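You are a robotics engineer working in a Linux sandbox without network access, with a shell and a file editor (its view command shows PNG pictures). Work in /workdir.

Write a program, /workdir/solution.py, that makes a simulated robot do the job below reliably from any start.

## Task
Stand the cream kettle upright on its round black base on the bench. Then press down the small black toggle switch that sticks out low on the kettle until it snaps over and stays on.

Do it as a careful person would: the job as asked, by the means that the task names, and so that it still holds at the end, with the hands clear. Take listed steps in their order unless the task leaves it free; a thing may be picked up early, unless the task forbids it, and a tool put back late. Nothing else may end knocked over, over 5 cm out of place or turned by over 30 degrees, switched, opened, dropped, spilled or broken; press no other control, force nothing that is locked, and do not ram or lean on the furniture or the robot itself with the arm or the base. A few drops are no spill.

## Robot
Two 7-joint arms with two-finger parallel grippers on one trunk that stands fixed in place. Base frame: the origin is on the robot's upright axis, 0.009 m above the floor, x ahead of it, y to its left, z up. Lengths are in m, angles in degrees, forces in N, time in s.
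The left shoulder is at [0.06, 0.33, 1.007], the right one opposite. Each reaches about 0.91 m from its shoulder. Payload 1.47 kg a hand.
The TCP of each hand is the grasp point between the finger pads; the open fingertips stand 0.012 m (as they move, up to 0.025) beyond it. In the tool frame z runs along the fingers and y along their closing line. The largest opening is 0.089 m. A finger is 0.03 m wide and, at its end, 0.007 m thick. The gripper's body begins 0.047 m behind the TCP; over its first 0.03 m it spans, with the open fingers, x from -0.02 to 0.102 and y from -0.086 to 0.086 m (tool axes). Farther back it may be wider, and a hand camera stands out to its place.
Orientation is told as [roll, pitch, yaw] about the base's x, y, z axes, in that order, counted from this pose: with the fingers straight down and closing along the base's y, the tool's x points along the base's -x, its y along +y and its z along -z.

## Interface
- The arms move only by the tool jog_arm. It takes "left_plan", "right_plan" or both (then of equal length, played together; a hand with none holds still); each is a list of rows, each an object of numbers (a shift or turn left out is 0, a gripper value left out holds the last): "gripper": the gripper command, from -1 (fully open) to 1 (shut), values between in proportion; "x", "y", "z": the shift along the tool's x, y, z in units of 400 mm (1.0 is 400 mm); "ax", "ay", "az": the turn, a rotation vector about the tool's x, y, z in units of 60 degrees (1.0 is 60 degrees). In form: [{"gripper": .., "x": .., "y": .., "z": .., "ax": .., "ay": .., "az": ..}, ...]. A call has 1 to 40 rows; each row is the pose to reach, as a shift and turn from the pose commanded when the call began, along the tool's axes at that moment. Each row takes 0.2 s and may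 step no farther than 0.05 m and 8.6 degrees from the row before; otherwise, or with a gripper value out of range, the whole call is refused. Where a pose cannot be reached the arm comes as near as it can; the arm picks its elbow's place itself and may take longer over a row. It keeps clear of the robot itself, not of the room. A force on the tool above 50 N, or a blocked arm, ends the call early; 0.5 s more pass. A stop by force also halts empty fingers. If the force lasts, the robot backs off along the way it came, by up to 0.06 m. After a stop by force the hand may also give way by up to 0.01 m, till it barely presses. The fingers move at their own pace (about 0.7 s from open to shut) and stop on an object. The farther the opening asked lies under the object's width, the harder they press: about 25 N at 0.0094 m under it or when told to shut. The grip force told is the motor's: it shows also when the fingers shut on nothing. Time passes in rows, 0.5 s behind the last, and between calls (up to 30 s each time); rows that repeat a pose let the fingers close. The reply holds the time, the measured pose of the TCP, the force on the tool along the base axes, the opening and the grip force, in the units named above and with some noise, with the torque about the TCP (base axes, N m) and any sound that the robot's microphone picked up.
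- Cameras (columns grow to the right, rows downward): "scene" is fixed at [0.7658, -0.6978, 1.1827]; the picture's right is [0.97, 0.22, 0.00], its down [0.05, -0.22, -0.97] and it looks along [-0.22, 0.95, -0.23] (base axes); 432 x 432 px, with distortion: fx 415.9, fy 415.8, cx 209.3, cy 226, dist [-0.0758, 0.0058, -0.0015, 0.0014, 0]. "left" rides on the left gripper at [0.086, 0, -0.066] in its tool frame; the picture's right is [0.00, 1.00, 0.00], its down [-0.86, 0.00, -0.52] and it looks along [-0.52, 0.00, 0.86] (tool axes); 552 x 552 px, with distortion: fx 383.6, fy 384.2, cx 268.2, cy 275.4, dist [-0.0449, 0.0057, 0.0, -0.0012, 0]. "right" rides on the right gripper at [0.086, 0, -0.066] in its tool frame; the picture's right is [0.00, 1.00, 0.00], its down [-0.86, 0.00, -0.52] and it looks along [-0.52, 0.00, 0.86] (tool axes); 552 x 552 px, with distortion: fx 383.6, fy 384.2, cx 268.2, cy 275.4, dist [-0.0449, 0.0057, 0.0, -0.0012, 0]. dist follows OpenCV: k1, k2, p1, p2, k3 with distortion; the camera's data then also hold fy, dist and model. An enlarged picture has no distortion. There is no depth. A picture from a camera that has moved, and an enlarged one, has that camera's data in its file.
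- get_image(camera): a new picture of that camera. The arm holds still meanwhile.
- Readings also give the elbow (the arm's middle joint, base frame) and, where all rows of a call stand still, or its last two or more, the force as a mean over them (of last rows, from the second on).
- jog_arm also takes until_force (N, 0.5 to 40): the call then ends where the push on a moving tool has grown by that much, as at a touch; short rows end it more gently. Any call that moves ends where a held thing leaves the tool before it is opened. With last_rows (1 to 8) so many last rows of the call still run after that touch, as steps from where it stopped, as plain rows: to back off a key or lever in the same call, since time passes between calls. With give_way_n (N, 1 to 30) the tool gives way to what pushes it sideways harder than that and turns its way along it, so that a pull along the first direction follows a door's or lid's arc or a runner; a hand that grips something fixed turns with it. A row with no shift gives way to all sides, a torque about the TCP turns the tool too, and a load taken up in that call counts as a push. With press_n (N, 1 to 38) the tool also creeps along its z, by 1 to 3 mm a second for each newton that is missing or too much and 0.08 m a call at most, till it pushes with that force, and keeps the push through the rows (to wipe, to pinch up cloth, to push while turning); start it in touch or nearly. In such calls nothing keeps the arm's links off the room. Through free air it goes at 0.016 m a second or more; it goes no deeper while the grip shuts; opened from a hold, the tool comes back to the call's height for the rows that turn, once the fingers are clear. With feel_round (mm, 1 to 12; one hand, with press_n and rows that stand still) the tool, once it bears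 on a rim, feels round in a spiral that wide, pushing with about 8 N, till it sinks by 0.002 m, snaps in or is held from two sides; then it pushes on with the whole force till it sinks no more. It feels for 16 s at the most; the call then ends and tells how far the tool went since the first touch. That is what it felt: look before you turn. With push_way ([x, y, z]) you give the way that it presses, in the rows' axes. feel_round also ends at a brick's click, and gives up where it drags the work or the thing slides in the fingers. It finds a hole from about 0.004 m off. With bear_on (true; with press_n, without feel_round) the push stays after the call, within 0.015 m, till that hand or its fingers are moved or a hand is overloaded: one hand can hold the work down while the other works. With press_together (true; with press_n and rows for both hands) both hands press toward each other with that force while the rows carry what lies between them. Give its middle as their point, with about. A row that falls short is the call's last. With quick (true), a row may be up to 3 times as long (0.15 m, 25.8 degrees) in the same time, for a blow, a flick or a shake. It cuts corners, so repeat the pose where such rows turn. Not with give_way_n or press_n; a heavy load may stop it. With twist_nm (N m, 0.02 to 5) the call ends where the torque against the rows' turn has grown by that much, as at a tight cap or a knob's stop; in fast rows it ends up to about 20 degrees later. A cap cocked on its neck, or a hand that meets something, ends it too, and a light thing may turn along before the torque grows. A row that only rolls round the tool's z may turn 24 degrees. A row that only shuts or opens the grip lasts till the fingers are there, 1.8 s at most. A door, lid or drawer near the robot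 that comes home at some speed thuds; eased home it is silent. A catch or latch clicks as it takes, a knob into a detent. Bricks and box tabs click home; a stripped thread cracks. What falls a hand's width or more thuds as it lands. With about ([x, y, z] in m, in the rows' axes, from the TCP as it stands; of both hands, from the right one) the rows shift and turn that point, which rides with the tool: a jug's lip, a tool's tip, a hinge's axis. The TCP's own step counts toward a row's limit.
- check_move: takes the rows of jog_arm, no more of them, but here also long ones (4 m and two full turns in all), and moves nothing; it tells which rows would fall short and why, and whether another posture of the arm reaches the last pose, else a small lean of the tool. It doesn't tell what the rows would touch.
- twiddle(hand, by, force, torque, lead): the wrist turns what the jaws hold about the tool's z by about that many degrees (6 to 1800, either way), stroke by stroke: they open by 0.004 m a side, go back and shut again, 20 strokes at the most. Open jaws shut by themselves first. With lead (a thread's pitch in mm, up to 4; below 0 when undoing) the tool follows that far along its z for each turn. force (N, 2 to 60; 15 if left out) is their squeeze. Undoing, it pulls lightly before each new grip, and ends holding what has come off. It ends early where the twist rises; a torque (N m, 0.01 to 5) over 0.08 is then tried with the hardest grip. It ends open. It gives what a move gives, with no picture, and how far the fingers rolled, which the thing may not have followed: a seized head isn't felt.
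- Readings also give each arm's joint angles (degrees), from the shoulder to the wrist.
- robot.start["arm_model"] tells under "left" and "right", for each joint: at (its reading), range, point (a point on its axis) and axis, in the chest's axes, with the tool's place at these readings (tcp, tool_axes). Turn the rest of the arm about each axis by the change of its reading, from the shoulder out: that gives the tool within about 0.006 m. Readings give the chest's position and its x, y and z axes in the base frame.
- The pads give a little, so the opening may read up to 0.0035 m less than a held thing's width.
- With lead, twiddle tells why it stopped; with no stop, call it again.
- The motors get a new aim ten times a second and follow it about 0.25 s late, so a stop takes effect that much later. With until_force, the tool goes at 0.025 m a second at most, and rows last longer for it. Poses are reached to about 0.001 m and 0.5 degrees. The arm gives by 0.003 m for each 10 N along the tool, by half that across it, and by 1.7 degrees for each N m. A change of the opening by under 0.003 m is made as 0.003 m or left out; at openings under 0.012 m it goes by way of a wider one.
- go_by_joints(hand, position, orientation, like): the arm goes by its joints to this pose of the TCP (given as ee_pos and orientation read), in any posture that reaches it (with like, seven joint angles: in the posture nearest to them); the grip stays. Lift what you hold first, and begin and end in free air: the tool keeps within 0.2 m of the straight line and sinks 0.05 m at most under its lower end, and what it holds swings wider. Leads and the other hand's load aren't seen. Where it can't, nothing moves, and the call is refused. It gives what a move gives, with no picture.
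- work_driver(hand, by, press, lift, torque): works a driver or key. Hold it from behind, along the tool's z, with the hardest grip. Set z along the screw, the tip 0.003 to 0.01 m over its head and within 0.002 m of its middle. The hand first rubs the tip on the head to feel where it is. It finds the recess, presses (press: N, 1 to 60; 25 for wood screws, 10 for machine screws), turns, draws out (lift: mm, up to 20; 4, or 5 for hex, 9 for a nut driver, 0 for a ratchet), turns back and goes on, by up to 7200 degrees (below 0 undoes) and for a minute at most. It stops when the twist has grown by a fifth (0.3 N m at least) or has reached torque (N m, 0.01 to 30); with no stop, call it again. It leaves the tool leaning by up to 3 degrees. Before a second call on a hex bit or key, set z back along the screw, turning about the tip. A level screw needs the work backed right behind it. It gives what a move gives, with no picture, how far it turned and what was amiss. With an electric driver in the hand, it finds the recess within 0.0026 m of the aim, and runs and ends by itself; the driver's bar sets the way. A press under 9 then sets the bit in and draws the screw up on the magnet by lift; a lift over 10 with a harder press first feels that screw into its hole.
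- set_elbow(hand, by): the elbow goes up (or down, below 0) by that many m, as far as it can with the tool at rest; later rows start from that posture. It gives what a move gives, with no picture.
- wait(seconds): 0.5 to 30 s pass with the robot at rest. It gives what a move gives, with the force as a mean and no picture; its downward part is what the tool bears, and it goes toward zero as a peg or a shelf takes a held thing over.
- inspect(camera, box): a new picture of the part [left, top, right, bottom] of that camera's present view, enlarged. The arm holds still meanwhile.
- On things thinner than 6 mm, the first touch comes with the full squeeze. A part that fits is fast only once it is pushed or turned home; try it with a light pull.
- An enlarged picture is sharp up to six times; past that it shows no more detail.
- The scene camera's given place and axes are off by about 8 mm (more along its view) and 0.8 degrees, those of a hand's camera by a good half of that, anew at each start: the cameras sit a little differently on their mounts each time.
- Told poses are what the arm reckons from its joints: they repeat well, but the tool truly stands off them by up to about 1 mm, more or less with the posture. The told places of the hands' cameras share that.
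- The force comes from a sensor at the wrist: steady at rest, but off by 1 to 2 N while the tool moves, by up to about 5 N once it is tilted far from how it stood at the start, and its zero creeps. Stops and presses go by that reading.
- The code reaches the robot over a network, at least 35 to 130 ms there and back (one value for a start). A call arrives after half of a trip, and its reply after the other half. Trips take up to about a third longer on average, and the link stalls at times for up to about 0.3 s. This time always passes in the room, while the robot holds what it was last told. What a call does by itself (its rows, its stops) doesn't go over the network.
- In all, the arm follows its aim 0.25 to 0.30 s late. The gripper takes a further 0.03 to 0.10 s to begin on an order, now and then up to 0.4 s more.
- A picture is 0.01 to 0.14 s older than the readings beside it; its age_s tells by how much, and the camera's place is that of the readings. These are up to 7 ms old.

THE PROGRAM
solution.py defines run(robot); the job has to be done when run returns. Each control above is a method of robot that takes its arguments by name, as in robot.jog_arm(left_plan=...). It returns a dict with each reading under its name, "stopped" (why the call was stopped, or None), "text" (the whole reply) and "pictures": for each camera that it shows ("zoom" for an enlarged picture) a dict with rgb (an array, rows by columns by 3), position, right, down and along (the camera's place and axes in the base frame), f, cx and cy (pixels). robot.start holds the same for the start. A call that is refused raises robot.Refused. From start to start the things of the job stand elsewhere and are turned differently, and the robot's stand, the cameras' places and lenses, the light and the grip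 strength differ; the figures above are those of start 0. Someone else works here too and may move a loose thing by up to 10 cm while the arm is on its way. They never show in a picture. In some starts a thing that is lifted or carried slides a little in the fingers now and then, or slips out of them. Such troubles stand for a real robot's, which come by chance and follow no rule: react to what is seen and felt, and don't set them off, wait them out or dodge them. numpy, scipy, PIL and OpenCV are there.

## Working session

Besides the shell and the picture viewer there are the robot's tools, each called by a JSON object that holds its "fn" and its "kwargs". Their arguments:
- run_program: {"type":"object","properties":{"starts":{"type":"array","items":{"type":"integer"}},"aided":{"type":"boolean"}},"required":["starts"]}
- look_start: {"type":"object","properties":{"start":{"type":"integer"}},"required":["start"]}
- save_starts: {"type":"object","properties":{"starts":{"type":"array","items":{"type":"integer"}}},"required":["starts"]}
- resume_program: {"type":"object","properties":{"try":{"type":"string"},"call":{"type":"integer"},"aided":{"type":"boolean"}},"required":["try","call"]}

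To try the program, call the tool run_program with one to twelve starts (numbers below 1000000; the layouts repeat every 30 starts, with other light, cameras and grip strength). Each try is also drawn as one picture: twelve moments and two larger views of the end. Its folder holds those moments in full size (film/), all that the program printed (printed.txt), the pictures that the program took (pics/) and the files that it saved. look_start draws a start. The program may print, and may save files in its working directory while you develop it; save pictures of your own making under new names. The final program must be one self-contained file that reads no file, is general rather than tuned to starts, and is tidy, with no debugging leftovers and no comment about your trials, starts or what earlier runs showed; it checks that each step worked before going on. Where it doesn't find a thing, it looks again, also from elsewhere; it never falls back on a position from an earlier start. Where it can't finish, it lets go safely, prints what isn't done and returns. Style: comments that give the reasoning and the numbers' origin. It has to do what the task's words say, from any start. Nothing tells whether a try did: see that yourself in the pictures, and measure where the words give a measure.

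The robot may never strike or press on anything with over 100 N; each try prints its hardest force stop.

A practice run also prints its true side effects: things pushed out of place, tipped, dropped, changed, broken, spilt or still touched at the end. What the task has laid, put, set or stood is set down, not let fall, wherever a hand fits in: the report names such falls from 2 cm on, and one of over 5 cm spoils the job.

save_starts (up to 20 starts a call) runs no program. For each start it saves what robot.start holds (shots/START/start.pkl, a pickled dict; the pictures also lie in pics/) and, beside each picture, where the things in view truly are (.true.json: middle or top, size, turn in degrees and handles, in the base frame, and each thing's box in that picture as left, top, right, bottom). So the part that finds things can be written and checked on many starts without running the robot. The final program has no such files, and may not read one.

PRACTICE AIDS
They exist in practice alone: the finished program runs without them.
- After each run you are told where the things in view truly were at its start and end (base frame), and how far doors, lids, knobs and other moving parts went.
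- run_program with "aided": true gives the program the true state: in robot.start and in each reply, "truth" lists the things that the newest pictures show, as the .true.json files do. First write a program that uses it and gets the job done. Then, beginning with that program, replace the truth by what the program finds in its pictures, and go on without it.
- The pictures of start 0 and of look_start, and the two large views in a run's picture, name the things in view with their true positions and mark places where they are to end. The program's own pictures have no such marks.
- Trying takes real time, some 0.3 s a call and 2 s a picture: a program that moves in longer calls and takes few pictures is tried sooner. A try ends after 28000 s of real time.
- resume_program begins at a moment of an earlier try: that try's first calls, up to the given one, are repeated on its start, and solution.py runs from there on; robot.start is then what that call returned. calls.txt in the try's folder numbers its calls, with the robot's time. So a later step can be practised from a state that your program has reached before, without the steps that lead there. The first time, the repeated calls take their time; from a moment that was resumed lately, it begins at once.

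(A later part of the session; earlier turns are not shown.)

{"fn": "run_program", "kwargs": {"starts": [60,61,62,63,64,65,66,67,68,69,70,71], "aided": false}}

```text
start 60: the program ran to its end; ended at 165 s after 119 calls; force stops 0; side effects: none; picture: runs/019_start60/film.png
truly, at the start (base frame, m): kettle middle [0.76, 0.142, 0.939], turned -40.0 degrees; kettle base top [0.677, -0.137, 0.858], turned 1.0 degrees; kettle switch middle [0.716, 0.053, 0.863], turned to -0.0 degrees (shut 0.0, open 14.0); kettle lid middle [0.739, 0.161, 1.04], turned to -0.0 degrees (shut 0.0, open 82.0); kettle base middle [0.677, -0.137, 0.853], turned -179.0 degrees
truly, at the end (base frame, m): kettle middle [0.689, -0.163, 0.955], turned -58.0 degrees; kettle switch middle [0.621, -0.234, 0.87], turned to 14.0 degrees (shut 0.0, open 14.0); kettle lid middle [0.675, -0.139, 1.056], turned to -0.0 degrees (shut 0.0, open 82.0); kettle base middle [0.677, -0.137, 0.853], turned -179.0 degrees
truly, parts that move: kettle switch turns from 0 (shut) to 14 (open) degrees: -0 at the start, -0 to 14 on the way, 14 at the end; kettle lid turns from 0 (shut) to 82 (open) degrees: -0 at the start, -0 to -0 on the way, -0 at the end; tea bench right drawer slides from 0 (shut) to 370 (open) mm: 63.9 at the start, 63.9 to 63.9 on the way, 63.9 at the end
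Done: the kettle stands on its base and its switch is on.

start 61: the program ran to its end; ended at 147 s after 111 calls; force stops 0; side effects: none; picture: runs/019_start61/film.png
truly, at the start (base frame, m): kettle middle [0.742, 0.073, 0.948], turned -171.0 degrees; kettle base top [0.753, -0.17, 0.867], turned -103.0 degrees; kettle switch middle [0.703, 0.164, 0.872], turned to -0.0 degrees (shut 0.0, open 14.0)
truly, at the end (base frame, m): kettle middle [0.722, -0.174, 0.964], turned -169.0 degrees; kettle switch middle [0.681, -0.084, 0.879], turned to 14.0 degrees (shut 0.0, open 14.0); kettle lid middle [0.749, -0.169, 1.065], turned to -0.0 degrees (shut 0.0, open 82.0); kettle base middle [0.753, -0.17, 0.862], turned 77.0 degrees
truly, parts that move: kettle switch turns from 0 (shut) to 14 (open) degrees: -0 at the start, -0 to 14 on the way, 14 at the end; kettle lid turns from 0 (shut) to 82 (open) degrees: -0 at the start, -0 to -0 on the way, -0 at the end; tea bench right drawer slides from 0 (shut) to 370 (open) mm: 33.5 at the start, 33.5 to 33.5 on the way, 33.5 at the end
Done: the kettle stands on its base and its switch is on.

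start 62: the program ran to its end; ended at 157 s after 127 calls; force stops 0; side effects: none; picture: runs/019_start62/film.png
truly, at the start (base frame, m): kettle middle [0.692, 0.178, 0.948], turned -114.0 degrees; kettle base top [0.714, -0.12, 0.867], turned 98.0 degrees; kettle switch middle [0.594, 0.195, 0.872], turned to -0.0 degrees (shut 0.0, open 14.0); kettle lid middle [0.704, 0.204, 1.049], turned to -0.0 degrees (shut 0.0, open 82.0)
truly, at the end (base frame, m): kettle middle [0.693, -0.145, 0.964], turned -130.0 degrees; kettle switch middle [0.605, -0.102, 0.879], turned to 14.0 degrees (shut 0.0, open 14.0); kettle lid middle [0.712, -0.124, 1.065], turned to -0.0 degrees (shut 0.0, open 82.0); kettle base middle [0.714, -0.12, 0.861], turned -82.0 degrees
truly, parts that move: kettle switch turns from 0 (shut) to 14 (open) degrees: -0 at the start, -0 to 14 on the way, 14 at the end; kettle lid turns from 0 (shut) to 82 (open) degrees: -0 at the start, -0 to -0 on the way, -0 at the end; tea bench right drawer slides from 0 (shut) to 370 (open) mm: 50.6 at the start, 50.6 to 50.6 on the way, 50.6 at the end
Done: the kettle stands on its base and its switch is on.

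start 63: the program ran to its end; ended at 148 s after 119 calls; force stops 0; side effects: none; picture: runs/019_start63/film.png
truly, at the start (base frame, m): kettle middle [0.755, 0.273, 0.951], turned -127.0 degrees; kettle base top [0.635, -0.037, 0.87], turned 166.0 degrees; kettle switch middle [0.664, 0.312, 0.875], turned to -0.0 degrees (shut 0.0, open 14.0); kettle base middle [0.635, -0.037, 0.865], turned -14.0 degrees
truly, at the end (base frame, m): kettle middle [0.614, -0.063, 0.967], turned -131.0 degrees; kettle switch middle [0.526, -0.018, 0.882], turned to 14.0 degrees (shut 0.0, open 14.0); kettle lid middle [0.633, -0.042, 1.068], turned to -0.0 degrees (shut 0.0, open 82.0); kettle base middle [0.635, -0.037, 0.865], turned -14.0 degrees
truly, parts that move: kettle switch turns from 0 (shut) to 14 (open) degrees: -0 at the start, -0 to 14 on the way, 14 at the end; kettle lid turns from 0 (shut) to 82 (open) degrees: -0 at the start, -0 to -0 on the way, -0 at the end; tea bench right drawer slides from 0 (shut) to 370 (open) mm: 0 at the start, 0 to 0 on the way, 0 at the end
Done: the kettle stands on its base and its switch is on.

start 64: the program ran to its end; ended at 230 s after 181 calls; force stops 0; side effects: none; picture: runs/019_start64/film.png
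truly, at the start (base frame, m): kettle middle [0.87, 0.172, 0.951], turned -101.0 degrees; kettle base top [0.912, -0.205, 0.87], turned -85.0 degrees; kettle switch middle [0.77, 0.166, 0.875], turned to -0.0 degrees (shut 0.0, open 14.0)
truly, at the end (base frame, m): kettle middle [0.896, -0.231, 0.967], turned -119.0 degrees; kettle switch middle [0.801, -0.205, 0.882], turned to 14.0 degrees (shut 0.0, open 14.0); kettle lid middle [0.91, -0.207, 1.068], turned to -0.0 degrees (shut 0.0, open 82.0)
truly, parts that move: kettle switch turns from 0 (shut) to 14 (open) degrees: -0 at the start, -0 to 14 on the way, 14 at the end; kettle lid turns from 0 (shut) to 82 (open) degrees: -0 at the start, -0 to -0 on the way, -0 at the end; tea bench right drawer slides from 0 (shut) to 370 (open) mm: 69.8 at the start, 69.8 to 69.8 on the way, 69.8 at the end
Done: the kettle stands on its base and its switch is on.

start 65: the program ran to its end; ended at 160 s after 119 calls; force stops 0; side effects: none; picture: runs/019_start65/film.png
truly, at the start (base frame, m): kettle middle [0.674, 0.135, 0.946], turned -156.0 degrees; kettle base top [0.776, -0.133, 0.865], turned 97.0 degrees; kettle switch middle [0.613, 0.213, 0.87], turned to -0.0 degrees (shut 0.0, open 14.0); kettle lid middle [0.7, 0.145, 1.047], turned to -0.0 degrees (shut 0.0, open 82.0); lid middle [0.656, 0.387, 0.907], turned -85.0 degrees
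truly, at the end (base frame, m): kettle middle [0.748, -0.149, 0.962], turned -150.0 degrees; kettle switch middle [0.68, -0.078, 0.877], turned to 14.0 degrees (shut 0.0, open 14.0); kettle lid middle [0.773, -0.135, 1.063], turned to -0.0 degrees (shut 0.0, open 82.0); kettle base middle [0.776, -0.133, 0.86], turned -83.0 degrees
truly, parts that move: kettle switch turns from 0 (shut) to 14 (open) degrees: -0 at the start, -0 to 14 on the way, 14 at the end; kettle lid turns from 0 (shut) to 82 (open) degrees: -0 at the start, -0 to -0 on the way, -0 at the end; tea bench right drawer slides from 0 (shut) to 370 (open) mm: 43.2 at the start, 43.2 to 43.2 on the way, 43.2 at the end
Done: the kettle stands on its base and its switch is on.

start 66: the program ran to its end; ended at 184 s after 111 calls; force stops 0; side effects: none; picture: runs/019_start66/film.png
truly, at the start (base frame, m): kettle middle [0.773, 0.036, 0.945], turned -173.0 degrees; kettle base top [0.846, -0.235, 0.864], turned 143.0 degrees; kettle switch middle [0.737, 0.129, 0.869], turned to -0.0 degrees (shut 0.0, open 14.0)
truly, at the end (base frame, m): kettle middle [0.814, -0.227, 0.961], turned 171.0 degrees; kettle switch middle [0.807, -0.129, 0.876], turned to 14.0 degrees (shut 0.0, open 14.0); kettle lid middle [0.842, -0.232, 1.062], turned to -0.0 degrees (shut 0.0, open 82.0); lid middle [0.709, 0.368, 0.906], turned -93.0 degrees; lunch box middle [0.709, 0.368, 0.877], turned -93.0 degrees
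truly, parts that move: kettle switch turns from 0 (shut) to 14 (open) degrees: -0 at the start, -0 to 14 on the way, 14 at the end; kettle lid turns from 0 (shut) to 82 (open) degrees: -0 at the start, -0 to -0 on the way, -0 at the end; tea bench right drawer slides from 0 (shut) to 370 (open) mm: 54.5 at the start, 54.5 to 54.5 on the way, 54.5 at the end
Done: the kettle stands on its base and its switch is on.

start 67: the program ran to its end; ended at 155 s after 119 calls; force stops 0; side effects: none; picture: runs/019_start67/film.png
truly, at the start (base frame, m): kettle middle [0.642, -0.018, 0.943], turned -165.0 degrees; kettle base top [0.729, -0.295, 0.862], turned -92.0 degrees; kettle switch middle [0.594, 0.069, 0.867], turned to -0.0 degrees (shut 0.0, open 14.0); kettle lid middle [0.669, -0.011, 1.044], turned to -0.0 degrees (shut 0.0, open 82.0)
truly, at the end (base frame, m): kettle middle [0.698, -0.288, 0.959], turned 171.0 degrees; kettle switch middle [0.69, -0.19, 0.874], turned to 14.0 degrees (shut 0.0, open 14.0); kettle lid middle [0.726, -0.293, 1.06], turned to -0.0 degrees (shut 0.0, open 82.0); kettle base middle [0.729, -0.295, 0.856], turned 87.0 degrees
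truly, parts that move: kettle switch turns from 0 (shut) to 14 (open) degrees: -0 at the start, -0 to 14 on the way, 14 at the end; kettle lid turns from 0 (shut) to 82 (open) degrees: -0 at the start, -0 to -0 on the way, -0 at the end; tea bench right drawer slides from 0 (shut) to 370 (open) mm: 0 at the start, 0 to 0 on the way, 0 at the end
Done: the kettle stands on its base and its switch is on.

start 68: the program ran to its end; ended at 165 s after 111 calls; force stops 0; side effects: none; picture: runs/019_start68/film.png
truly, at the start (base frame, m): kettle middle [0.7, -0.027, 0.945], turned 88.0 degrees; kettle base top [0.782, -0.354, 0.864], turned -96.0 degrees; kettle switch middle [0.797, -0.007, 0.87], turned to -0.0 degrees (shut 0.0, open 14.0); kettle lid middle [0.698, -0.055, 1.046], turned to -0.0 degrees (shut 0.0, open 82.0)
truly, at the end (base frame, m): kettle middle [0.763, -0.331, 0.961], turned 130.0 degrees; kettle switch middle [0.82, -0.251, 0.876], turned to 14.0 degrees (shut 0.0, open 14.0); kettle lid middle [0.781, -0.352, 1.062], turned to -0.0 degrees (shut 0.0, open 82.0); kettle base middle [0.782, -0.354, 0.859], turned 84.0 degrees
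truly, parts that move: kettle switch turns from 0 (shut) to 14 (open) degrees: -0 at the start, -0 to 14 on the way, 14 at the end; kettle lid turns from 0 (shut) to 82 (open) degrees: -0 at the start, -0 to -0 on the way, -0 at the end; tea bench right drawer slides from 0 (shut) to 370 (open) mm: 69.3 at the start, 69.3 to 69.3 on the way, 69.3 at the end
Done: the kettle stands on its base and its switch is on.

start 69: the program ran to its end; ended at 172 s after 113 calls; force stops 0; side effects: none; picture: runs/019_start69/film.png
truly, at the start (base frame, m): kettle middle [0.728, 0.117, 0.947], turned -69.0 degrees; kettle base top [0.772, -0.299, 0.866], turned -95.0 degrees; kettle switch middle [0.647, 0.059, 0.871], turned to -0.0 degrees (shut 0.0, open 14.0); kettle lid middle [0.719, 0.143, 1.048], turned to -0.0 degrees (shut 0.0, open 82.0)
truly, at the end (base frame, m): kettle middle [0.784, -0.33, 0.963], turned -70.0 degrees; kettle switch middle [0.702, -0.385, 0.878], turned to 14.0 degrees (shut 0.0, open 14.0); kettle lid middle [0.775, -0.303, 1.064], turned to -0.0 degrees (shut 0.0, open 82.0); kettle base middle [0.772, -0.299, 0.861], turned 85.0 degrees
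truly, parts that move: kettle switch turns from 0 (shut) to 14 (open) degrees: -0 at the start, -0 to 14 on the way, 14 at the end; kettle lid turns from 0 (shut) to 82 (open) degrees: -0 at the start, -0 to -0 on the way, -0 at the end; tea bench right drawer slides from 0 (shut) to 370 (open) mm: 0 at the start, 0 to 0 on the way, 0 at the end
Done: the kettle stands on its base and its switch is on.

start 70: the program ran to its end; ended at 171 s after 118 calls; force stops 0; side effects: none; picture: runs/019_start70/film.png
truly, at the start (base frame, m): kettle middle [0.713, -0.086, 0.944], turned -10.0 degrees; kettle base top [0.705, -0.337, 0.863], turned -96.0 degrees; kettle switch middle [0.72, -0.185, 0.868], turned to -0.0 degrees (shut 0.0, open 14.0); lid middle [0.693, 0.375, 0.905], turned -96.0 degrees; kettle lid middle [0.686, -0.08, 1.045], turned to -0.0 degrees (shut 0.0, open 82.0)
truly, at the end (base frame, m): kettle middle [0.729, -0.358, 0.96], turned -39.0 degrees; kettle switch middle [0.688, -0.447, 0.875], turned to 14.0 degrees (shut 0.0, open 14.0); kettle lid middle [0.707, -0.34, 1.061], turned to -0.0 degrees (shut 0.0, open 82.0); kettle base middle [0.705, -0.337, 0.857], turned 84.0 degrees
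truly, parts that move: kettle switch turns from 0 (shut) to 14 (open) degrees: -0 at the start, -0 to 14 on the way, 14 at the end; kettle lid turns from 0 (shut) to 82 (open) degrees: -0 at the start, -0 to -0 on the way, -0 at the end; tea bench right drawer slides from 0 (shut) to 370 (open) mm: 0 at the start, 0 to 0 on the way, 0 at the end
Looking again: the arm came into a posture that does not suit the move.
Done: the kettle stands on its base and its switch is on.

start 71: the program ran to its end; ended at 224 s after 142 calls; force stops 0; side effects: none; picture: runs/019_start71/film.png
truly, at the start (base frame, m): kettle middle [0.912, 0.166, 0.952], turned -85.0 degrees; kettle base top [0.716, -0.284, 0.87], turned -152.0 degrees; kettle switch middle [0.817, 0.133, 0.876], turned to -0.0 degrees (shut 0.0, open 14.0)
truly, at the end (base frame, m): kettle middle [0.695, -0.307, 0.968], turned -130.0 degrees; kettle switch middle [0.606, -0.264, 0.882], turned to 14.0 degrees (shut 0.0, open 14.0); kettle lid middle [0.713, -0.286, 1.069], turned to -0.0 degrees (shut 0.0, open 82.0); kettle base middle [0.716, -0.284, 0.865], turned 28.0 degrees
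truly, parts that move: kettle switch turns from 0 (shut) to 14 (open) degrees: -0 at the start, -0 to 14 on the way, 14 at the end; kettle lid turns from 0 (shut) to 82 (open) degrees: -0 at the start, -0 to -0 on the way, -0 at the end; microwave power dial turns from 0 (shut) to 180 (open) degrees: 180 at the start, 180 to 180 on the way, 180 at the end; microwave timer dial turns from 0 (shut) to 300 (open) degrees: 0 at the start, 0 to 0 on the way, 0 at the end; tea bench left drawer slides from 0 (shut) to 370 (open) mm: 0 at the start, 0 to 0 on the way, 0 at the end; microwave door turns from 0 (shut) to 100 (open) degrees: 0 at the start, 0 to 0 on the way, 0 at the end; tea bench right drawer slides from 0 (shut) to 370 (open) mm: 50 at the start, 50 to 50 on the way, 50 at the end
Done: the kettle stands on its base and its switch is on.
```

View /workdir/runs/019_start63/film.png

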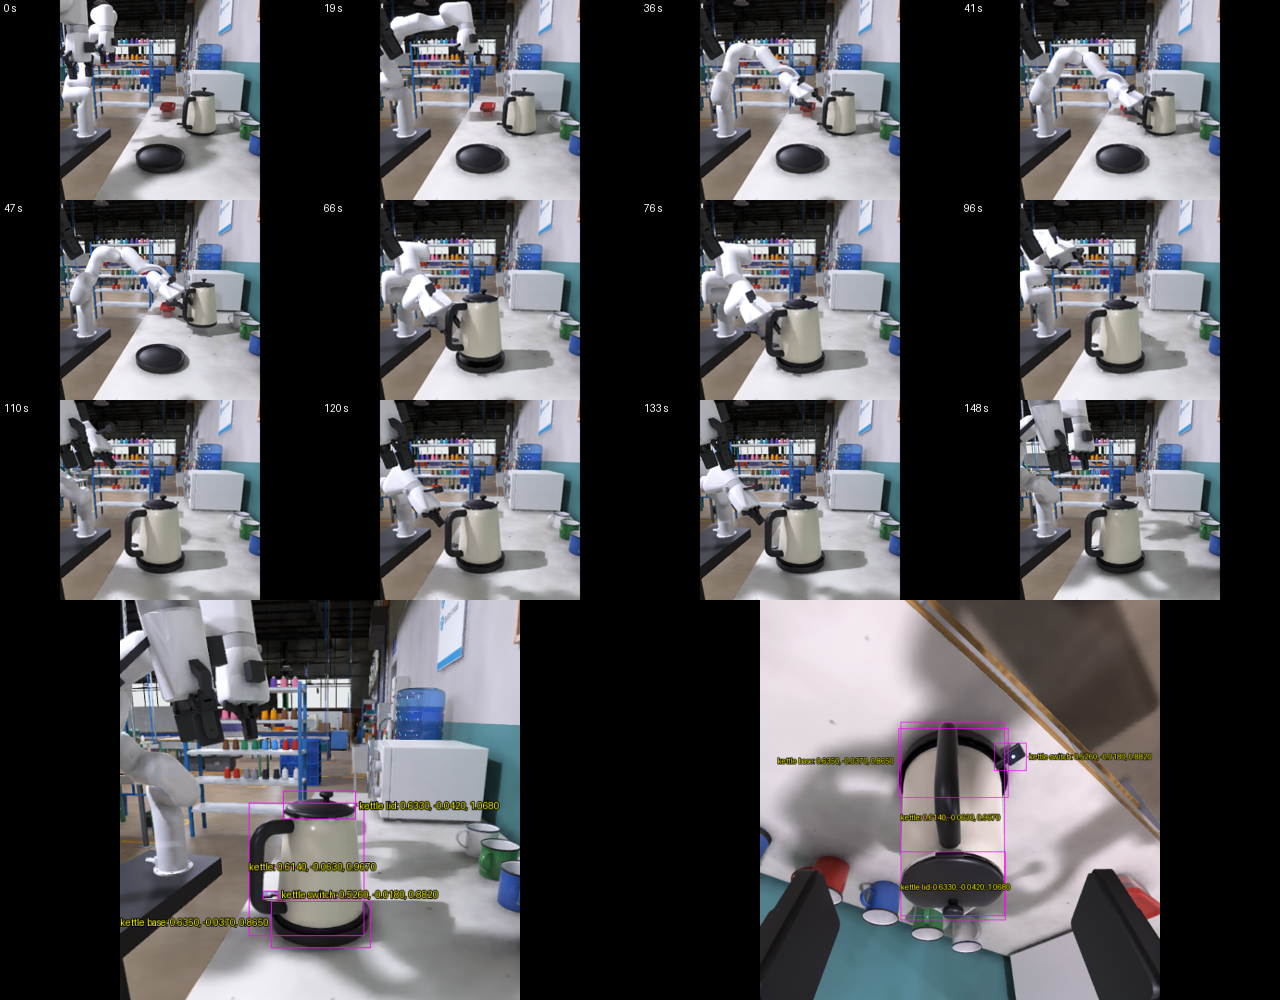

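{"fn": "run_program", "kwargs": {"starts": [72,73,74,75,76,77,78,79,80,81,82,83], "aided": false}}

```text
start 72: the program ran to its end; ended at 152 s after 118 calls; force stops 0; side effects: none; picture: runs/020_start72/film.png
truly, at the start (base frame, m): kettle middle [0.665, 0.303, 0.946], turned 87.0 degrees; kettle base top [0.732, -0.051, 0.864], turned -87.0 degrees; kettle switch middle [0.763, 0.322, 0.87], turned to -0.0 degrees (shut 0.0, open 14.0); kettle lid middle [0.663, 0.275, 1.047], turned to -0.0 degrees (shut 0.0, open 82.0)
truly, at the end (base frame, m): kettle middle [0.72, -0.024, 0.962], turned 110.0 degrees; kettle switch middle [0.801, 0.032, 0.876], turned to 14.0 degrees (shut 0.0, open 14.0); kettle lid middle [0.729, -0.05, 1.063], turned to -0.0 degrees (shut 0.0, open 82.0); kettle base middle [0.732, -0.051, 0.859], turned 93.0 degrees
truly, parts that move: kettle switch turns from 0 (shut) to 14 (open) degrees: -0 at the start, -0 to 14 on the way, 14 at the end; kettle lid turns from 0 (shut) to 82 (open) degrees: -0 at the start, -0 to -0 on the way, -0 at the end; microwave power dial turns from 0 (shut) to 180 (open) degrees: 180 at the start, 180 to 180 on the way, 180 at the end; microwave timer dial turns from 0 (shut) to 300 (open) degrees: 0 at the start, 0 to 0 on the way, 0 at the end; tea bench left drawer slides from 0 (shut) to 370 (open) mm: 43.4 at the start, 43.4 to 43.4 on the way, 43.4 at the end; tea bench right drawer slides from 0 (shut) to 370 (open) mm: 0 at the start, 0 to 0 on the way, 0 at the end
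Done: the kettle stands on its base and its switch is on.

start 73: the program ran to its end; ended at 176 s after 119 calls; force stops 0; side effects: none; picture: runs/020_start73/film.png
truly, at the start (base frame, m): kettle middle [0.701, 0.152, 0.94], turned -58.0 degrees; kettle base top [0.793, -0.293, 0.859], turned -94.0 degrees; kettle switch middle [0.632, 0.08, 0.865], turned to -0.0 degrees (shut 0.0, open 14.0); kettle lid middle [0.687, 0.176, 1.041], turned to -0.0 degrees (shut 0.0, open 82.0)
truly, at the end (base frame, m): kettle middle [0.804, -0.321, 0.956], turned -70.0 degrees; kettle switch middle [0.722, -0.375, 0.871], turned to 14.0 degrees (shut 0.0, open 14.0); kettle lid middle [0.795, -0.295, 1.057], turned to -0.0 degrees (shut 0.0, open 82.0); kettle base middle [0.793, -0.293, 0.854], turned 86.0 degrees
truly, parts that move: kettle switch turns from 0 (shut) to 14 (open) degrees: -0 at the start, -0 to 14 on the way, 14 at the end; kettle lid turns from 0 (shut) to 82 (open) degrees: -0 at the start, -0 to -0 on the way, -0 at the end; tea bench right drawer slides from 0 (shut) to 370 (open) mm: 52 at the start, 52 to 52 on the way, 52 at the end
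Done: the kettle stands on its base and its switch is on.

start 74: the program ran to its end; ended at 186 s after 117 calls; force stops 0; side effects: none; picture: runs/020_start74/film.png
truly, at the start (base frame, m): kettle middle [0.737, 0.101, 0.943], turned 126.0 degrees; kettle base top [0.701, -0.236, 0.862], turned -129.0 degrees; kettle switch middle [0.8, 0.178, 0.868], turned to -0.0 degrees (shut 0.0, open 14.0)
truly, at the end (base frame, m): kettle middle [0.677, -0.213, 0.959], turned 140.0 degrees; kettle switch middle [0.721, -0.125, 0.874], turned to 14.0 degrees (shut 0.0, open 14.0); kettle lid middle [0.698, -0.232, 1.06], turned to -0.0 degrees (shut 0.0, open 82.0); kettle base middle [0.701, -0.236, 0.857], turned 51.0 degrees
truly, parts that move: kettle switch turns from 0 (shut) to 14 (open) degrees: -0 at the start, -0 to 14 on the way, 14 at the end; kettle lid turns from 0 (shut) to 82 (open) degrees: -0 at the start, -0 to -0 on the way, -0 at the end; tea bench left drawer slides from 0 (shut) to 370 (open) mm: 62.7 at the start, 62.7 to 62.7 on the way, 62.7 at the end; microwave timer dial turns from 0 (shut) to 300 (open) degrees: 0 at the start, 0 to 0 on the way, 0 at the end; tea bench right drawer slides from 0 (shut) to 370 (open) mm: 36.6 at the start, 36.6 to 36.6 on the way, 36.6 at the end
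Done: the kettle stands on its base and its switch is on.

start 75: the program ran to its end; ended at 144 s after 117 calls; force stops 0; side effects: none; picture: runs/020_start75/film.png
truly, at the start (base frame, m): kettle middle [0.808, -0.081, 0.953], turned -81.0 degrees; kettle base top [0.582, -0.197, 0.871], turned -174.0 degrees; kettle switch middle [0.717, -0.12, 0.877], turned to -0.0 degrees (shut 0.0, open 14.0)
truly, at the end (base frame, m): kettle middle [0.587, -0.229, 0.969], turned -79.0 degrees; kettle switch middle [0.498, -0.27, 0.883], turned to 14.0 degrees (shut 0.0, open 14.0); kettle lid middle [0.583, -0.201, 1.069], turned to -0.0 degrees (shut 0.0, open 82.0); kettle base middle [0.582, -0.197, 0.866], turned 6.0 degrees
truly, parts that move: kettle switch turns from 0 (shut) to 14 (open) degrees: -0 at the start, -0 to 14 on the way, 14 at the end; kettle lid turns from 0 (shut) to 82 (open) degrees: -0 at the start, -0 to -0 on the way, -0 at the end; tea bench right drawer slides from 0 (shut) to 370 (open) mm: 0 at the start, 0 to 0 on the way, 0 at the end
Done: the kettle stands on its base and its switch is on.

start 76: the program ran to its end; ended at 152 s after 116 calls; force stops 0; side effects: none; picture: runs/020_start76/film.png
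truly, at the start (base frame, m): kettle middle [0.828, 0.13, 0.94], turned 50.0 degrees; kettle base top [0.67, -0.204, 0.858], turned -44.0 degrees; kettle switch middle [0.917, 0.086, 0.864], turned to -0.0 degrees (shut 0.0, open 14.0)
truly, at the end (base frame, m): kettle middle [0.693, -0.184, 0.956], turned 39.0 degrees; kettle switch middle [0.772, -0.242, 0.87], turned to 14.0 degrees (shut 0.0, open 14.0); kettle lid middle [0.672, -0.201, 1.056], turned to -0.0 degrees (shut 0.0, open 82.0); kettle base middle [0.67, -0.204, 0.853], turned 136.0 degrees
truly, parts that move: kettle switch turns from 0 (shut) to 14 (open) degrees: -0 at the start, -0 to 14 on the way, 14 at the end; kettle lid turns from 0 (shut) to 82 (open) degrees: -0 at the start, -0 to -0 on the way, -0 at the end; microwave power dial turns from 0 (shut) to 180 (open) degrees: 180 at the start, 180 to 180 on the way, 180 at the end; microwave timer dial turns from 0 (shut) to 300 (open) degrees: 0 at the start, 0 to 0 on the way, 0 at the end; tea bench left drawer slides from 0 (shut) to 370 (open) mm: 0 at the start, 0 to 0 on the way, 0 at the end; tea bench right drawer slides from 0 (shut) to 370 (open) mm: 0 at the start, 0 to 0 on the way, 0 at the end
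Done: the kettle stands on its base and its switch is on.

start 77: the program ran to its end; ended at 207 s after 143 calls; force stops 0; side effects: none; picture: runs/020_start77/film.png
truly, at the start (base frame, m): kettle middle [0.778, 0.133, 0.95], turned -13.0 degrees; kettle base top [0.681, -0.169, 0.869], turned 4.0 degrees; kettle switch middle [0.779, 0.034, 0.874], turned to -0.0 degrees (shut 0.0, open 14.0); kettle lid middle [0.751, 0.14, 1.051], turned to -0.0 degrees (shut 0.0, open 82.0)
truly, at the end (base frame, m): kettle middle [0.66, -0.193, 0.966], turned -129.0 degrees; kettle switch middle [0.571, -0.151, 0.881], turned to 14.0 degrees (shut 0.0, open 14.0); kettle lid middle [0.678, -0.172, 1.067], turned to -0.0 degrees (shut 0.0, open 82.0); kettle base middle [0.681, -0.169, 0.863], turned -176.0 degrees
truly, parts that move: kettle switch turns from 0 (shut) to 14 (open) degrees: -0 at the start, -0 to 14 on the way, 14 at the end; kettle lid turns from 0 (shut) to 82 (open) degrees: -0 at the start, -0 to -0 on the way, -0 at the end; microwave timer dial turns from 0 (shut) to 300 (open) degrees: 0 at the start, 0 to 0 on the way, 0 at the end; microwave power dial turns from 0 (shut) to 180 (open) degrees: 180 at the start, 180 to 180 on the way, 180 at the end; tea bench right drawer slides from 0 (shut) to 370 (open) mm: 51.7 at the start, 51.7 to 51.7 on the way, 51.7 at the end
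Done: the kettle stands on its base and its switch is on.

start 78: the program ran to its end; ended at 195 s after 132 calls; force stops 0; side effects: none; picture: runs/020_start78/film.png
truly, at the start (base frame, m): kettle middle [0.627, 0.256, 0.943], turned -74.0 degrees; kettle base top [0.849, -0.086, 0.862], turned -124.0 degrees; kettle switch middle [0.54, 0.207, 0.867], turned to -0.0 degrees (shut 0.0, open 14.0); kettle lid middle [0.62, 0.283, 1.044], turned to -0.0 degrees (shut 0.0, open 82.0)
truly, at the end (base frame, m): kettle middle [0.833, -0.111, 0.959], turned -119.0 degrees; kettle switch middle [0.738, -0.084, 0.874], turned to 14.0 degrees (shut 0.0, open 14.0); kettle lid middle [0.847, -0.086, 1.06], turned to -0.0 degrees (shut 0.0, open 82.0)
truly, parts that move: kettle switch turns from 0 (shut) to 14 (open) degrees: -0 at the start, -0 to 14 on the way, 14 at the end; kettle lid turns from 0 (shut) to 82 (open) degrees: -0 at the start, -0 to -0 on the way, -0 at the end; tea bench right drawer slides from 0 (shut) to 370 (open) mm: 0 at the start, 0 to 0 on the way, 0 at the end
Done: the kettle stands on its base and its switch is on.

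start 79: the program ran to its end; ended at 258 s after 181 calls; force stops 0; side effects: none; picture: runs/020_start79/film.png
truly, at the start (base frame, m): kettle middle [0.711, 0.253, 0.948], turned 37.0 degrees; kettle base top [0.787, -0.116, 0.866], turned -143.0 degrees; kettle switch middle [0.789, 0.191, 0.872], turned to -0.0 degrees (shut 0.0, open 14.0); kettle lid middle [0.688, 0.236, 1.049], turned to -0.0 degrees (shut 0.0, open 82.0); lid middle [0.732, 0.531, 0.909], turned -87.0 degrees
truly, at the end (base frame, m): kettle middle [0.756, -0.104, 0.964], turned 162.0 degrees; kettle switch middle [0.764, -0.005, 0.878], turned to 14.0 degrees (shut 0.0, open 14.0); kettle lid middle [0.783, -0.113, 1.065], turned to -0.0 degrees (shut 0.0, open 82.0); kettle base middle [0.787, -0.116, 0.861], turned 37.0 degrees
truly, parts that move: kettle switch turns from 0 (shut) to 14 (open) degrees: -0 at the start, -0 to 14 on the way, 14 at the end; kettle lid turns from 0 (shut) to 82 (open) degrees: -0 at the start, -0 to -0 on the way, -0 at the end; microwave power dial turns from 0 (shut) to 180 (open) degrees: 180 at the start, 180 to 180 on the way, 180 at the end; microwave timer dial turns from 0 (shut) to 300 (open) degrees: 0 at the start, 0 to 0 on the way, 0 at the end; tea bench left drawer slides from 0 (shut) to 370 (open) mm: 50.4 at the start, 50.4 to 50.4 on the way, 50.4 at the end; tea bench right drawer slides from 0 (shut) to 370 (open) mm: 0 at the start, 0 to 0 on the way, 0 at the end
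Done: the kettle stands on its base and its switch is on.

start 80: the program ran to its end; ended at 166 s after 127 calls; force stops 0; side effects: none; picture: runs/020_start80/film.png
truly, at the start (base frame, m): kettle middle [0.851, 0.073, 0.947], turned -164.0 degrees; kettle base top [0.695, -0.166, 0.866], turned -96.0 degrees; kettle switch middle [0.801, 0.16, 0.871], turned to -0.0 degrees (shut 0.0, open 14.0)
truly, at the end (base frame, m): kettle middle [0.665, -0.176, 0.963], turned -159.0 degrees; kettle switch middle [0.609, -0.095, 0.878], turned to 14.0 degrees (shut 0.0, open 14.0); kettle lid middle [0.691, -0.166, 1.064], turned to -0.0 degrees (shut 0.0, open 82.0); kettle base middle [0.695, -0.166, 0.861], turned 84.0 degrees
truly, parts that move: kettle switch turns from 0 (shut) to 14 (open) degrees: -0 at the start, -0 to 14 on the way, 14 at the end; kettle lid turns from 0 (shut) to 82 (open) degrees: -0 at the start, -0 to -0 on the way, -0 at the end; tea bench right drawer slides from 0 (shut) to 370 (open) mm: 0 at the start, 0 to 0 on the way, 0 at the end
Done: the kettle stands on its base and its switch is on.

start 81: the program ran to its end; ended at 154 s after 118 calls; force stops 0; side effects: none; picture: runs/020_start81/film.png
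truly, at the start (base frame, m): kettle middle [0.7, 0.053, 0.949], turned -75.0 degrees; kettle base top [0.624, -0.229, 0.868], turned -160.0 degrees; kettle switch middle [0.612, 0.005, 0.873], turned to -0.0 degrees (shut 0.0, open 14.0); kettle lid middle [0.693, 0.08, 1.05], turned to -0.0 degrees (shut 0.0, open 82.0); kettle base middle [0.624, -0.229, 0.862], turned 20.0 degrees
truly, at the end (base frame, m): kettle middle [0.604, -0.252, 0.965], turned -129.0 degrees; kettle switch middle [0.515, -0.209, 0.88], turned to 14.0 degrees (shut 0.0, open 14.0); kettle lid middle [0.622, -0.23, 1.066], turned to -0.0 degrees (shut 0.0, open 82.0); kettle base middle [0.624, -0.229, 0.862], turned 20.0 degrees
truly, parts that move: kettle switch turns from 0 (shut) to 14 (open) degrees: -0 at the start, -0 to 14 on the way, 14 at the end; kettle lid turns from 0 (shut) to 82 (open) degrees: -0 at the start, -0 to -0 on the way, -0 at the end; tea bench right drawer slides from 0 (shut) to 370 (open) mm: 0 at the start, 0 to 0 on the way, 0 at the end
Done: the kettle stands on its base and its switch is on.

start 82: the program ran to its end; ended at 152 s after 118 calls; force stops 0; side effects: none; picture: runs/020_start82/film.png
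truly, at the start (base frame, m): kettle middle [0.643, 0.147, 0.94], turned -35.0 degrees; kettle base top [0.612, -0.137, 0.859], turned -39.0 degrees; kettle switch middle [0.606, 0.055, 0.864], turned to -0.0 degrees (shut 0.0, open 14.0); kettle lid middle [0.62, 0.164, 1.041], turned to -0.0 degrees (shut 0.0, open 82.0); kettle base middle [0.612, -0.137, 0.854], turned 141.0 degrees
truly, at the end (base frame, m): kettle middle [0.629, -0.165, 0.956], turned -61.0 degrees; kettle switch middle [0.558, -0.232, 0.871], turned to 14.0 degrees (shut 0.0, open 14.0); kettle lid middle [0.616, -0.14, 1.057], turned to -0.0 degrees (shut 0.0, open 82.0); kettle base middle [0.612, -0.137, 0.854], turned 141.0 degrees
truly, parts that move: kettle switch turns from 0 (shut) to 14 (open) degrees: -0 at the start, -0 to 14 on the way, 14 at the end; kettle lid turns from 0 (shut) to 82 (open) degrees: -0 at the start, -0 to -0 on the way, -0 at the end; tea bench right drawer slides from 0 (shut) to 370 (open) mm: 0 at the start, 0 to 0 on the way, 0 at the end
Done: the kettle stands on its base and its switch is on.

start 83: the program ran to its end; ended at 152 s after 111 calls; force stops 0; side effects: none; picture: runs/020_start83/film.png
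truly, at the start (base frame, m): kettle middle [0.741, 0.002, 0.954], turned 173.0 degrees; kettle base top [0.665, -0.225, 0.872], turned -25.0 degrees; kettle switch middle [0.728, 0.101, 0.878], turned to -0.0 degrees (shut 0.0, open 14.0); kettle base middle [0.665, -0.225, 0.867], turned 155.0 degrees; kettle lid middle [0.769, -0.002, 1.055], turned to -0.0 degrees (shut 0.0, open 82.0)
truly, at the end (base frame, m): kettle middle [0.633, -0.225, 0.97], turned 180.0 degrees; kettle switch middle [0.61, -0.129, 0.884], turned to 14.0 degrees (shut 0.0, open 14.0); kettle lid middle [0.661, -0.225, 1.071], turned to -0.0 degrees (shut 0.0, open 82.0); kettle base middle [0.665, -0.225, 0.867], turned 155.0 degrees
truly, parts that move: kettle switch turns from 0 (shut) to 14 (open) degrees: -0 at the start, -0 to 14 on the way, 14 at the end; kettle lid turns from 0 (shut) to 82 (open) degrees: -0 at the start, -0 to -0 on the way, -0 at the end; tea bench right drawer slides from 0 (shut) to 370 (open) mm: 0 at the start, 0 to 0 on the way, 0 at the end
Done: the kettle stands on its base and its switch is on.
```

{"fn": "run_program", "kwargs": {"starts": [84,85,86,87,88,89,100234,250711,333337,471902,680419,912345], "aided": false}}

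```text
start 84: the program ran to its end; ended at 156 s after 134 calls; force stops 0; side effects: none; picture: runs/021_start84/film.png
truly, at the start (base frame, m): kettle middle [0.682, 0.219, 0.952], turned 109.0 degrees; kettle base top [0.627, -0.147, 0.871], turned -143.0 degrees; kettle switch middle [0.766, 0.273, 0.876], turned to -0.0 degrees (shut 0.0, open 14.0); kettle lid middle [0.69, 0.192, 1.053], turned to -0.0 degrees (shut 0.0, open 82.0)
truly, at the end (base frame, m): kettle middle [0.621, -0.117, 0.968], turned 101.0 degrees; kettle switch middle [0.71, -0.075, 0.883], turned to 14.0 degrees (shut 0.0, open 14.0); kettle lid middle [0.626, -0.144, 1.069], turned to -0.0 degrees (shut 0.0, open 82.0); kettle base middle [0.627, -0.147, 0.866], turned 37.0 degrees
truly, parts that move: kettle switch turns from 0 (shut) to 14 (open) degrees: -0 at the start, -0 to 14 on the way, 14 at the end; kettle lid turns from 0 (shut) to 82 (open) degrees: -0 at the start, -0 to -0 on the way, -0 at the end; microwave power dial turns from 0 (shut) to 180 (open) degrees: 180 at the start, 180 to 180 on the way, 180 at the end; microwave timer dial turns from 0 (shut) to 300 (open) degrees: 0 at the start, 0 to 0 on the way, 0 at the end; tea bench left drawer slides from 0 (shut) to 370 (open) mm: 0 at the start, 0 to 0 on the way, 0 at the end; tea bench right drawer slides from 0 (shut) to 370 (open) mm: 0 at the start, 0 to 0 on the way, 0 at the end
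Done: the kettle stands on its base and its switch is on.

start 85: the program ran to its end; ended at 176 s after 118 calls; force stops 0; side effects: none; picture: runs/021_start85/film.png
truly, at the start (base frame, m): kettle middle [0.563, 0.209, 0.95], turned 174.0 degrees; kettle base top [0.839, -0.024, 0.868], turned -129.0 degrees; kettle switch middle [0.548, 0.308, 0.874], turned to -0.0 degrees (shut 0.0, open 14.0); kettle lid middle [0.59, 0.206, 1.05], turned to -0.0 degrees (shut 0.0, open 82.0)
truly, at the end (base frame, m): kettle middle [0.811, -0.011, 0.966], turned 161.0 degrees; kettle switch middle [0.819, 0.087, 0.88], turned to 14.0 degrees (shut 0.0, open 14.0); kettle lid middle [0.837, -0.021, 1.066], turned to -0.0 degrees (shut 0.0, open 82.0)
truly, parts that move: kettle switch turns from 0 (shut) to 14 (open) degrees: -0 at the start, -0 to 14 on the way, 14 at the end; kettle lid turns from 0 (shut) to 82 (open) degrees: -0 at the start, -0 to -0 on the way, -0 at the end; tea bench right drawer slides from 0 (shut) to 370 (open) mm: 0 at the start, 0 to 0 on the way, 0 at the end
Done: the kettle stands on its base and its switch is on.

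start 86: the program ran to its end; ended at 159 s after 127 calls; force stops 0; side effects: none; picture: runs/021_start86/film.png
truly, at the start (base frame, m): kettle middle [0.781, 0.055, 0.948], turned -119.0 degrees; kettle base top [0.618, -0.207, 0.866], turned 1.0 degrees; kettle switch middle [0.685, 0.081, 0.872], turned to -0.0 degrees (shut 0.0, open 14.0); kettle base middle [0.618, -0.207, 0.861], turned -179.0 degrees; kettle lid middle [0.795, 0.079, 1.049], turned to -0.0 degrees (shut 0.0, open 82.0)
truly, at the end (base frame, m): kettle middle [0.598, -0.229, 0.964], turned -130.0 degrees; kettle switch middle [0.51, -0.186, 0.878], turned to 14.0 degrees (shut 0.0, open 14.0); kettle lid middle [0.616, -0.208, 1.065], turned to -0.0 degrees (shut 0.0, open 82.0); kettle base middle [0.618, -0.207, 0.861], turned -179.0 degrees
truly, parts that move: kettle switch turns from 0 (shut) to 14 (open) degrees: -0 at the start, -0 to 14 on the way, 14 at the end; kettle lid turns from 0 (shut) to 82 (open) degrees: -0 at the start, -0 to -0 on the way, -0 at the end; tea bench right drawer slides from 0 (shut) to 370 (open) mm: 0 at the start, 0 to 0 on the way, 0 at the end
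Done: the kettle stands on its base and its switch is on.

start 87: the program ran to its end; ended at 167 s after 118 calls; force stops 0; side effects: none; picture: runs/021_start87/film.png
truly, at the start (base frame, m): kettle middle [0.742, -0.424, 0.943], turned 37.0 degrees; kettle base top [0.376, -0.657, 0.862], turned -146.0 degrees; kettle switch middle [0.819, -0.487, 0.867], turned to -0.0 degrees (shut 0.0, open 14.0); kettle lid middle [0.719, -0.441, 1.044], turned to -0.0 degrees (shut 0.0, open 82.0); kettle base middle [0.376, -0.657, 0.856], turned 34.0 degrees
truly, at the end (base frame, m): kettle middle [0.408, -0.66, 0.959], turned -10.0 degrees; kettle lid middle [0.38, -0.654, 1.06], turned to -0.0 degrees (shut 0.0, open 82.0); kettle base middle [0.376, -0.657, 0.856], turned 34.0 degrees; flask cup middle [0.468, -1.019, 1.077], turned 43.0 degrees; vacuum flask middle [0.468, -1.019, 0.971], turned 43.0 degrees
truly, parts that move: kettle switch turns from 0 (shut) to 14 (open) degrees: -0 at the start, -0 to 14 on the way, 14 at the end; kettle lid turns from 0 (shut) to 82 (open) degrees: -0 at the start, -0 to -0 on the way, -0 at the end; microwave power dial turns from 0 (shut) to 180 (open) degrees: 180 at the start, 180 to 180 on the way, 180 at the end; microwave timer dial turns from 0 (shut) to 300 (open) degrees: 0 at the start, 0 to 0 on the way, 0 at the end; tea bench left drawer slides from 0 (shut) to 370 (open) mm: 0 at the start, 0 to 0 on the way, 0 at the end; tea bench right drawer slides from 0 (shut) to 370 (open) mm: 0 at the start, 0 to 0 on the way, 0 at the end
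Done: the kettle stands on its base and its switch is on.

start 88: the program ran to its end; ended at 151 s after 135 calls; force stops 0; side effects: none; picture: runs/021_start88/film.png
truly, at the start (base frame, m): kettle middle [0.769, 0.15, 0.941], turned 170.0 degrees; kettle base top [0.804, -0.231, 0.859], turned -104.0 degrees; kettle switch middle [0.762, 0.249, 0.865], turned to -0.0 degrees (shut 0.0, open 14.0); lid middle [0.636, 0.395, 0.902], turned -84.0 degrees
truly, at the end (base frame, m): kettle middle [0.774, -0.22, 0.957], turned 160.0 degrees; kettle switch middle [0.785, -0.122, 0.871], turned to 14.0 degrees (shut 0.0, open 14.0); kettle lid middle [0.8, -0.23, 1.058], turned to -0.0 degrees (shut 0.0, open 82.0); lid middle [0.636, 0.395, 0.902], turned -84.0 degrees; lunch box middle [0.636, 0.395, 0.873], turned -84.0 degrees; kettle base middle [0.804, -0.231, 0.854], turned 76.0 degrees
truly, parts that move: kettle switch turns from 0 (shut) to 14 (open) degrees: -0 at the start, -0 to 14 on the way, 14 at the end; kettle lid turns from 0 (shut) to 82 (open) degrees: -0 at the start, -0 to -0 on the way, -0 at the end; microwave power dial turns from 0 (shut) to 180 (open) degrees: 180 at the start, 180 to 180 on the way, 180 at the end; microwave timer dial turns from 0 (shut) to 300 (open) degrees: 0 at the start, 0 to 0 on the way, 0 at the end; tea bench left drawer slides from 0 (shut) to 370 (open) mm: 38 at the start, 38 to 38 on the way, 38 at the end; tea bench right drawer slides from 0 (shut) to 370 (open) mm: 0 at the start, 0 to 0 on the way, 0 at the end
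Done: the kettle stands on its base and its switch is on.

start 89: the program ran to its end; ended at 157 s after 127 calls; force stops 0; side effects: none; picture: runs/021_start89/film.png
truly, at the start (base frame, m): kettle middle [0.77, 0.202, 0.946], turned -137.0 degrees; kettle base top [0.674, -0.146, 0.865], turned -78.0 degrees; kettle switch middle [0.687, 0.256, 0.87], turned to -0.0 degrees (shut 0.0, open 14.0); kettle base middle [0.674, -0.146, 0.86], turned 102.0 degrees
truly, at the end (base frame, m): kettle middle [0.652, -0.17, 0.962], turned -130.0 degrees; kettle switch middle [0.564, -0.127, 0.877], turned to 14.0 degrees (shut 0.0, open 14.0); kettle lid middle [0.671, -0.149, 1.063], turned to -0.0 degrees (shut 0.0, open 82.0); kettle base middle [0.674, -0.146, 0.86], turned 102.0 degrees
truly, parts that move: kettle switch turns from 0 (shut) to 14 (open) degrees: -0 at the start, -0 to 14 on the way, 14 at the end; kettle lid turns from 0 (shut) to 82 (open) degrees: -0 at the start, -0 to -0 on the way, -0 at the end; tea bench right drawer slides from 0 (shut) to 370 (open) mm: 0 at the start, 0 to 0 on the way, 0 at the end
Done: the kettle stands on its base and its switch is on.

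start 100234: the program ran to its end; ended at 239 s after 182 calls; force stops 0; side effects: none; picture: runs/021_start100234/film.png
truly, at the start (base frame, m): kettle middle [0.87, 0.172, 0.951], turned -101.0 degrees; kettle base top [0.912, -0.205, 0.87], turned -85.0 degrees; kettle switch middle [0.77, 0.166, 0.875], turned to -0.0 degrees (shut 0.0, open 14.0)
truly, at the end (base frame, m): kettle middle [0.895, -0.231, 0.967], turned -120.0 degrees; kettle switch middle [0.801, -0.204, 0.882], turned to 14.0 degrees (shut 0.0, open 14.0); kettle lid middle [0.91, -0.207, 1.068], turned to -0.0 degrees (shut 0.0, open 82.0)
truly, parts that move: kettle switch turns from 0 (shut) to 14 (open) degrees: -0 at the start, -0 to 14 on the way, 14 at the end; kettle lid turns from 0 (shut) to 82 (open) degrees: -0 at the start, -0 to -0 on the way, -0 at the end; tea bench right drawer slides from 0 (shut) to 370 (open) mm: 69.8 at the start, 69.8 to 69.8 on the way, 69.8 at the end
Done: the kettle stands on its base and its switch is on.

start 250711: the program ran to its end; ended at 158 s after 135 calls; force stops 0; side effects: none; picture: runs/021_start250711/film.png
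truly, at the start (base frame, m): kettle middle [0.742, 0.073, 0.948], turned -171.0 degrees; kettle base top [0.753, -0.17, 0.867], turned -103.0 degrees; kettle switch middle [0.703, 0.164, 0.872], turned to -0.0 degrees (shut 0.0, open 14.0)
truly, at the end (base frame, m): kettle middle [0.722, -0.173, 0.964], turned -170.0 degrees; kettle switch middle [0.682, -0.083, 0.879], turned to 14.0 degrees (shut 0.0, open 14.0); kettle lid middle [0.749, -0.169, 1.065], turned to -0.0 degrees (shut 0.0, open 82.0); kettle base middle [0.753, -0.17, 0.862], turned 77.0 degrees
truly, parts that move: kettle switch turns from 0 (shut) to 14 (open) degrees: -0 at the start, -0 to 14 on the way, 14 at the end; kettle lid turns from 0 (shut) to 82 (open) degrees: -0 at the start, -0 to -0 on the way, -0 at the end; tea bench right drawer slides from 0 (shut) to 370 (open) mm: 33.5 at the start, 33.5 to 33.5 on the way, 33.5 at the end
Done: the kettle stands on its base and its switch is on.

start 333337: the program ran to its end; ended at 139 s after 111 calls; force stops 0; side effects: none; picture: runs/021_start333337/film.png
truly, at the start (base frame, m): kettle middle [0.642, -0.018, 0.943], turned -165.0 degrees; kettle base top [0.729, -0.295, 0.862], turned -92.0 degrees; kettle switch middle [0.594, 0.069, 0.867], turned to -0.0 degrees (shut 0.0, open 14.0); kettle lid middle [0.669, -0.011, 1.044], turned to -0.0 degrees (shut 0.0, open 82.0)
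truly, at the end (base frame, m): kettle middle [0.698, -0.289, 0.959], turned 170.0 degrees; kettle switch middle [0.692, -0.191, 0.874], turned to 14.0 degrees (shut 0.0, open 14.0); kettle lid middle [0.725, -0.295, 1.06], turned to -0.0 degrees (shut 0.0, open 82.0); kettle base middle [0.729, -0.295, 0.856], turned 87.0 degrees
truly, parts that move: kettle switch turns from 0 (shut) to 14 (open) degrees: -0 at the start, -0 to 14 on the way, 14 at the end; kettle lid turns from 0 (shut) to 82 (open) degrees: -0 at the start, -0 to -0 on the way, -0 at the end; tea bench right drawer slides from 0 (shut) to 370 (open) mm: 0 at the start, 0 to 0 on the way, 0 at the end
Done: the kettle stands on its base and its switch is on.

start 471902: the program ran to its end; ended at 157 s after 119 calls; force stops 0; side effects: none; picture: runs/021_start471902/film.png
truly, at the start (base frame, m): kettle middle [0.692, 0.178, 0.948], turned -114.0 degrees; kettle base top [0.714, -0.121, 0.867], turned 98.0 degrees; kettle switch middle [0.594, 0.195, 0.872], turned to -0.0 degrees (shut 0.0, open 14.0); kettle lid middle [0.704, 0.203, 1.049], turned to -0.0 degrees (shut 0.0, open 82.0); kettle base middle [0.714, -0.121, 0.861], turned -82.0 degrees
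truly, at the end (base frame, m): kettle middle [0.693, -0.144, 0.964], turned -130.0 degrees; kettle switch middle [0.605, -0.101, 0.879], turned to 14.0 degrees (shut 0.0, open 14.0); kettle lid middle [0.712, -0.123, 1.065], turned to -0.0 degrees (shut 0.0, open 82.0); kettle base middle [0.714, -0.121, 0.861], turned -82.0 degrees
truly, parts that move: kettle switch turns from 0 (shut) to 14 (open) degrees: -0 at the start, -0 to 14 on the way, 14 at the end; kettle lid turns from 0 (shut) to 82 (open) degrees: -0 at the start, -0 to -0 on the way, -0 at the end; tea bench right drawer slides from 0 (shut) to 370 (open) mm: 50.6 at the start, 50.6 to 50.6 on the way, 50.6 at the end
Done: the kettle stands on its base and its switch is on.

start 680419: the program ran to its end; ended at 250 s after 181 calls; force stops 0; side effects: none; picture: runs/021_start680419/film.png
truly, at the start (base frame, m): kettle middle [0.711, 0.253, 0.948], turned 37.0 degrees; kettle base top [0.787, -0.116, 0.866], turned -143.0 degrees; kettle switch middle [0.789, 0.191, 0.872], turned to -0.0 degrees (shut 0.0, open 14.0); kettle lid middle [0.688, 0.236, 1.049], turned to -0.0 degrees (shut 0.0, open 82.0)
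truly, at the end (base frame, m): kettle middle [0.757, -0.103, 0.964], turned 161.0 degrees; kettle switch middle [0.765, -0.005, 0.878], turned to 14.0 degrees (shut 0.0, open 14.0); kettle lid middle [0.783, -0.113, 1.065], turned to -0.0 degrees (shut 0.0, open 82.0); kettle base middle [0.786, -0.116, 0.861], turned 37.0 degrees
truly, parts that move: kettle switch turns from 0 (shut) to 14 (open) degrees: -0 at the start, -0 to 14 on the way, 14 at the end; kettle lid turns from 0 (shut) to 82 (open) degrees: -0 at the start, -0 to -0 on the way, -0 at the end; microwave power dial turns from 0 (shut) to 180 (open) degrees: 180 at the start, 180 to 180 on the way, 180 at the end; microwave timer dial turns from 0 (shut) to 300 (open) degrees: 0 at the start, 0 to 0 on the way, 0 at the end; tea bench left drawer slides from 0 (shut) to 370 (open) mm: 50.4 at the start, 50.4 to 50.4 on the way, 50.4 at the end; tea bench right drawer slides from 0 (shut) to 370 (open) mm: 0 at the start, 0 to 0 on the way, 0 at the end
Done: the kettle stands on its base and its switch is on.

start 912345: the program ran to its end; ended at 136 s after 109 calls; force stops 0; side effects: none; picture: runs/021_start912345/film.png
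truly, at the start (base frame, m): kettle middle [0.808, -0.081, 0.953], turned -81.0 degrees; kettle base top [0.582, -0.197, 0.871], turned -174.0 degrees; kettle switch middle [0.717, -0.12, 0.877], turned to -0.0 degrees (shut 0.0, open 14.0); kettle base middle [0.582, -0.197, 0.866], turned 6.0 degrees
truly, at the end (base frame, m): kettle middle [0.587, -0.227, 0.969], turned -79.0 degrees; kettle switch middle [0.498, -0.268, 0.883], turned to 14.0 degrees (shut 0.0, open 14.0); kettle lid middle [0.583, -0.2, 1.069], turned to -0.0 degrees (shut 0.0, open 82.0); kettle base middle [0.582, -0.197, 0.866], turned 6.0 degrees
truly, parts that move: kettle switch turns from 0 (shut) to 14 (open) degrees: -0 at the start, -0 to 14 on the way, 14 at the end; kettle lid turns from 0 (shut) to 82 (open) degrees: -0 at the start, -0 to -0 on the way, -0 at the end; tea bench right drawer slides from 0 (shut) to 370 (open) mm: 0 at the start, 0 to 0 on the way, 0 at the end
Done: the kettle stands on its base and its switch is on.
```

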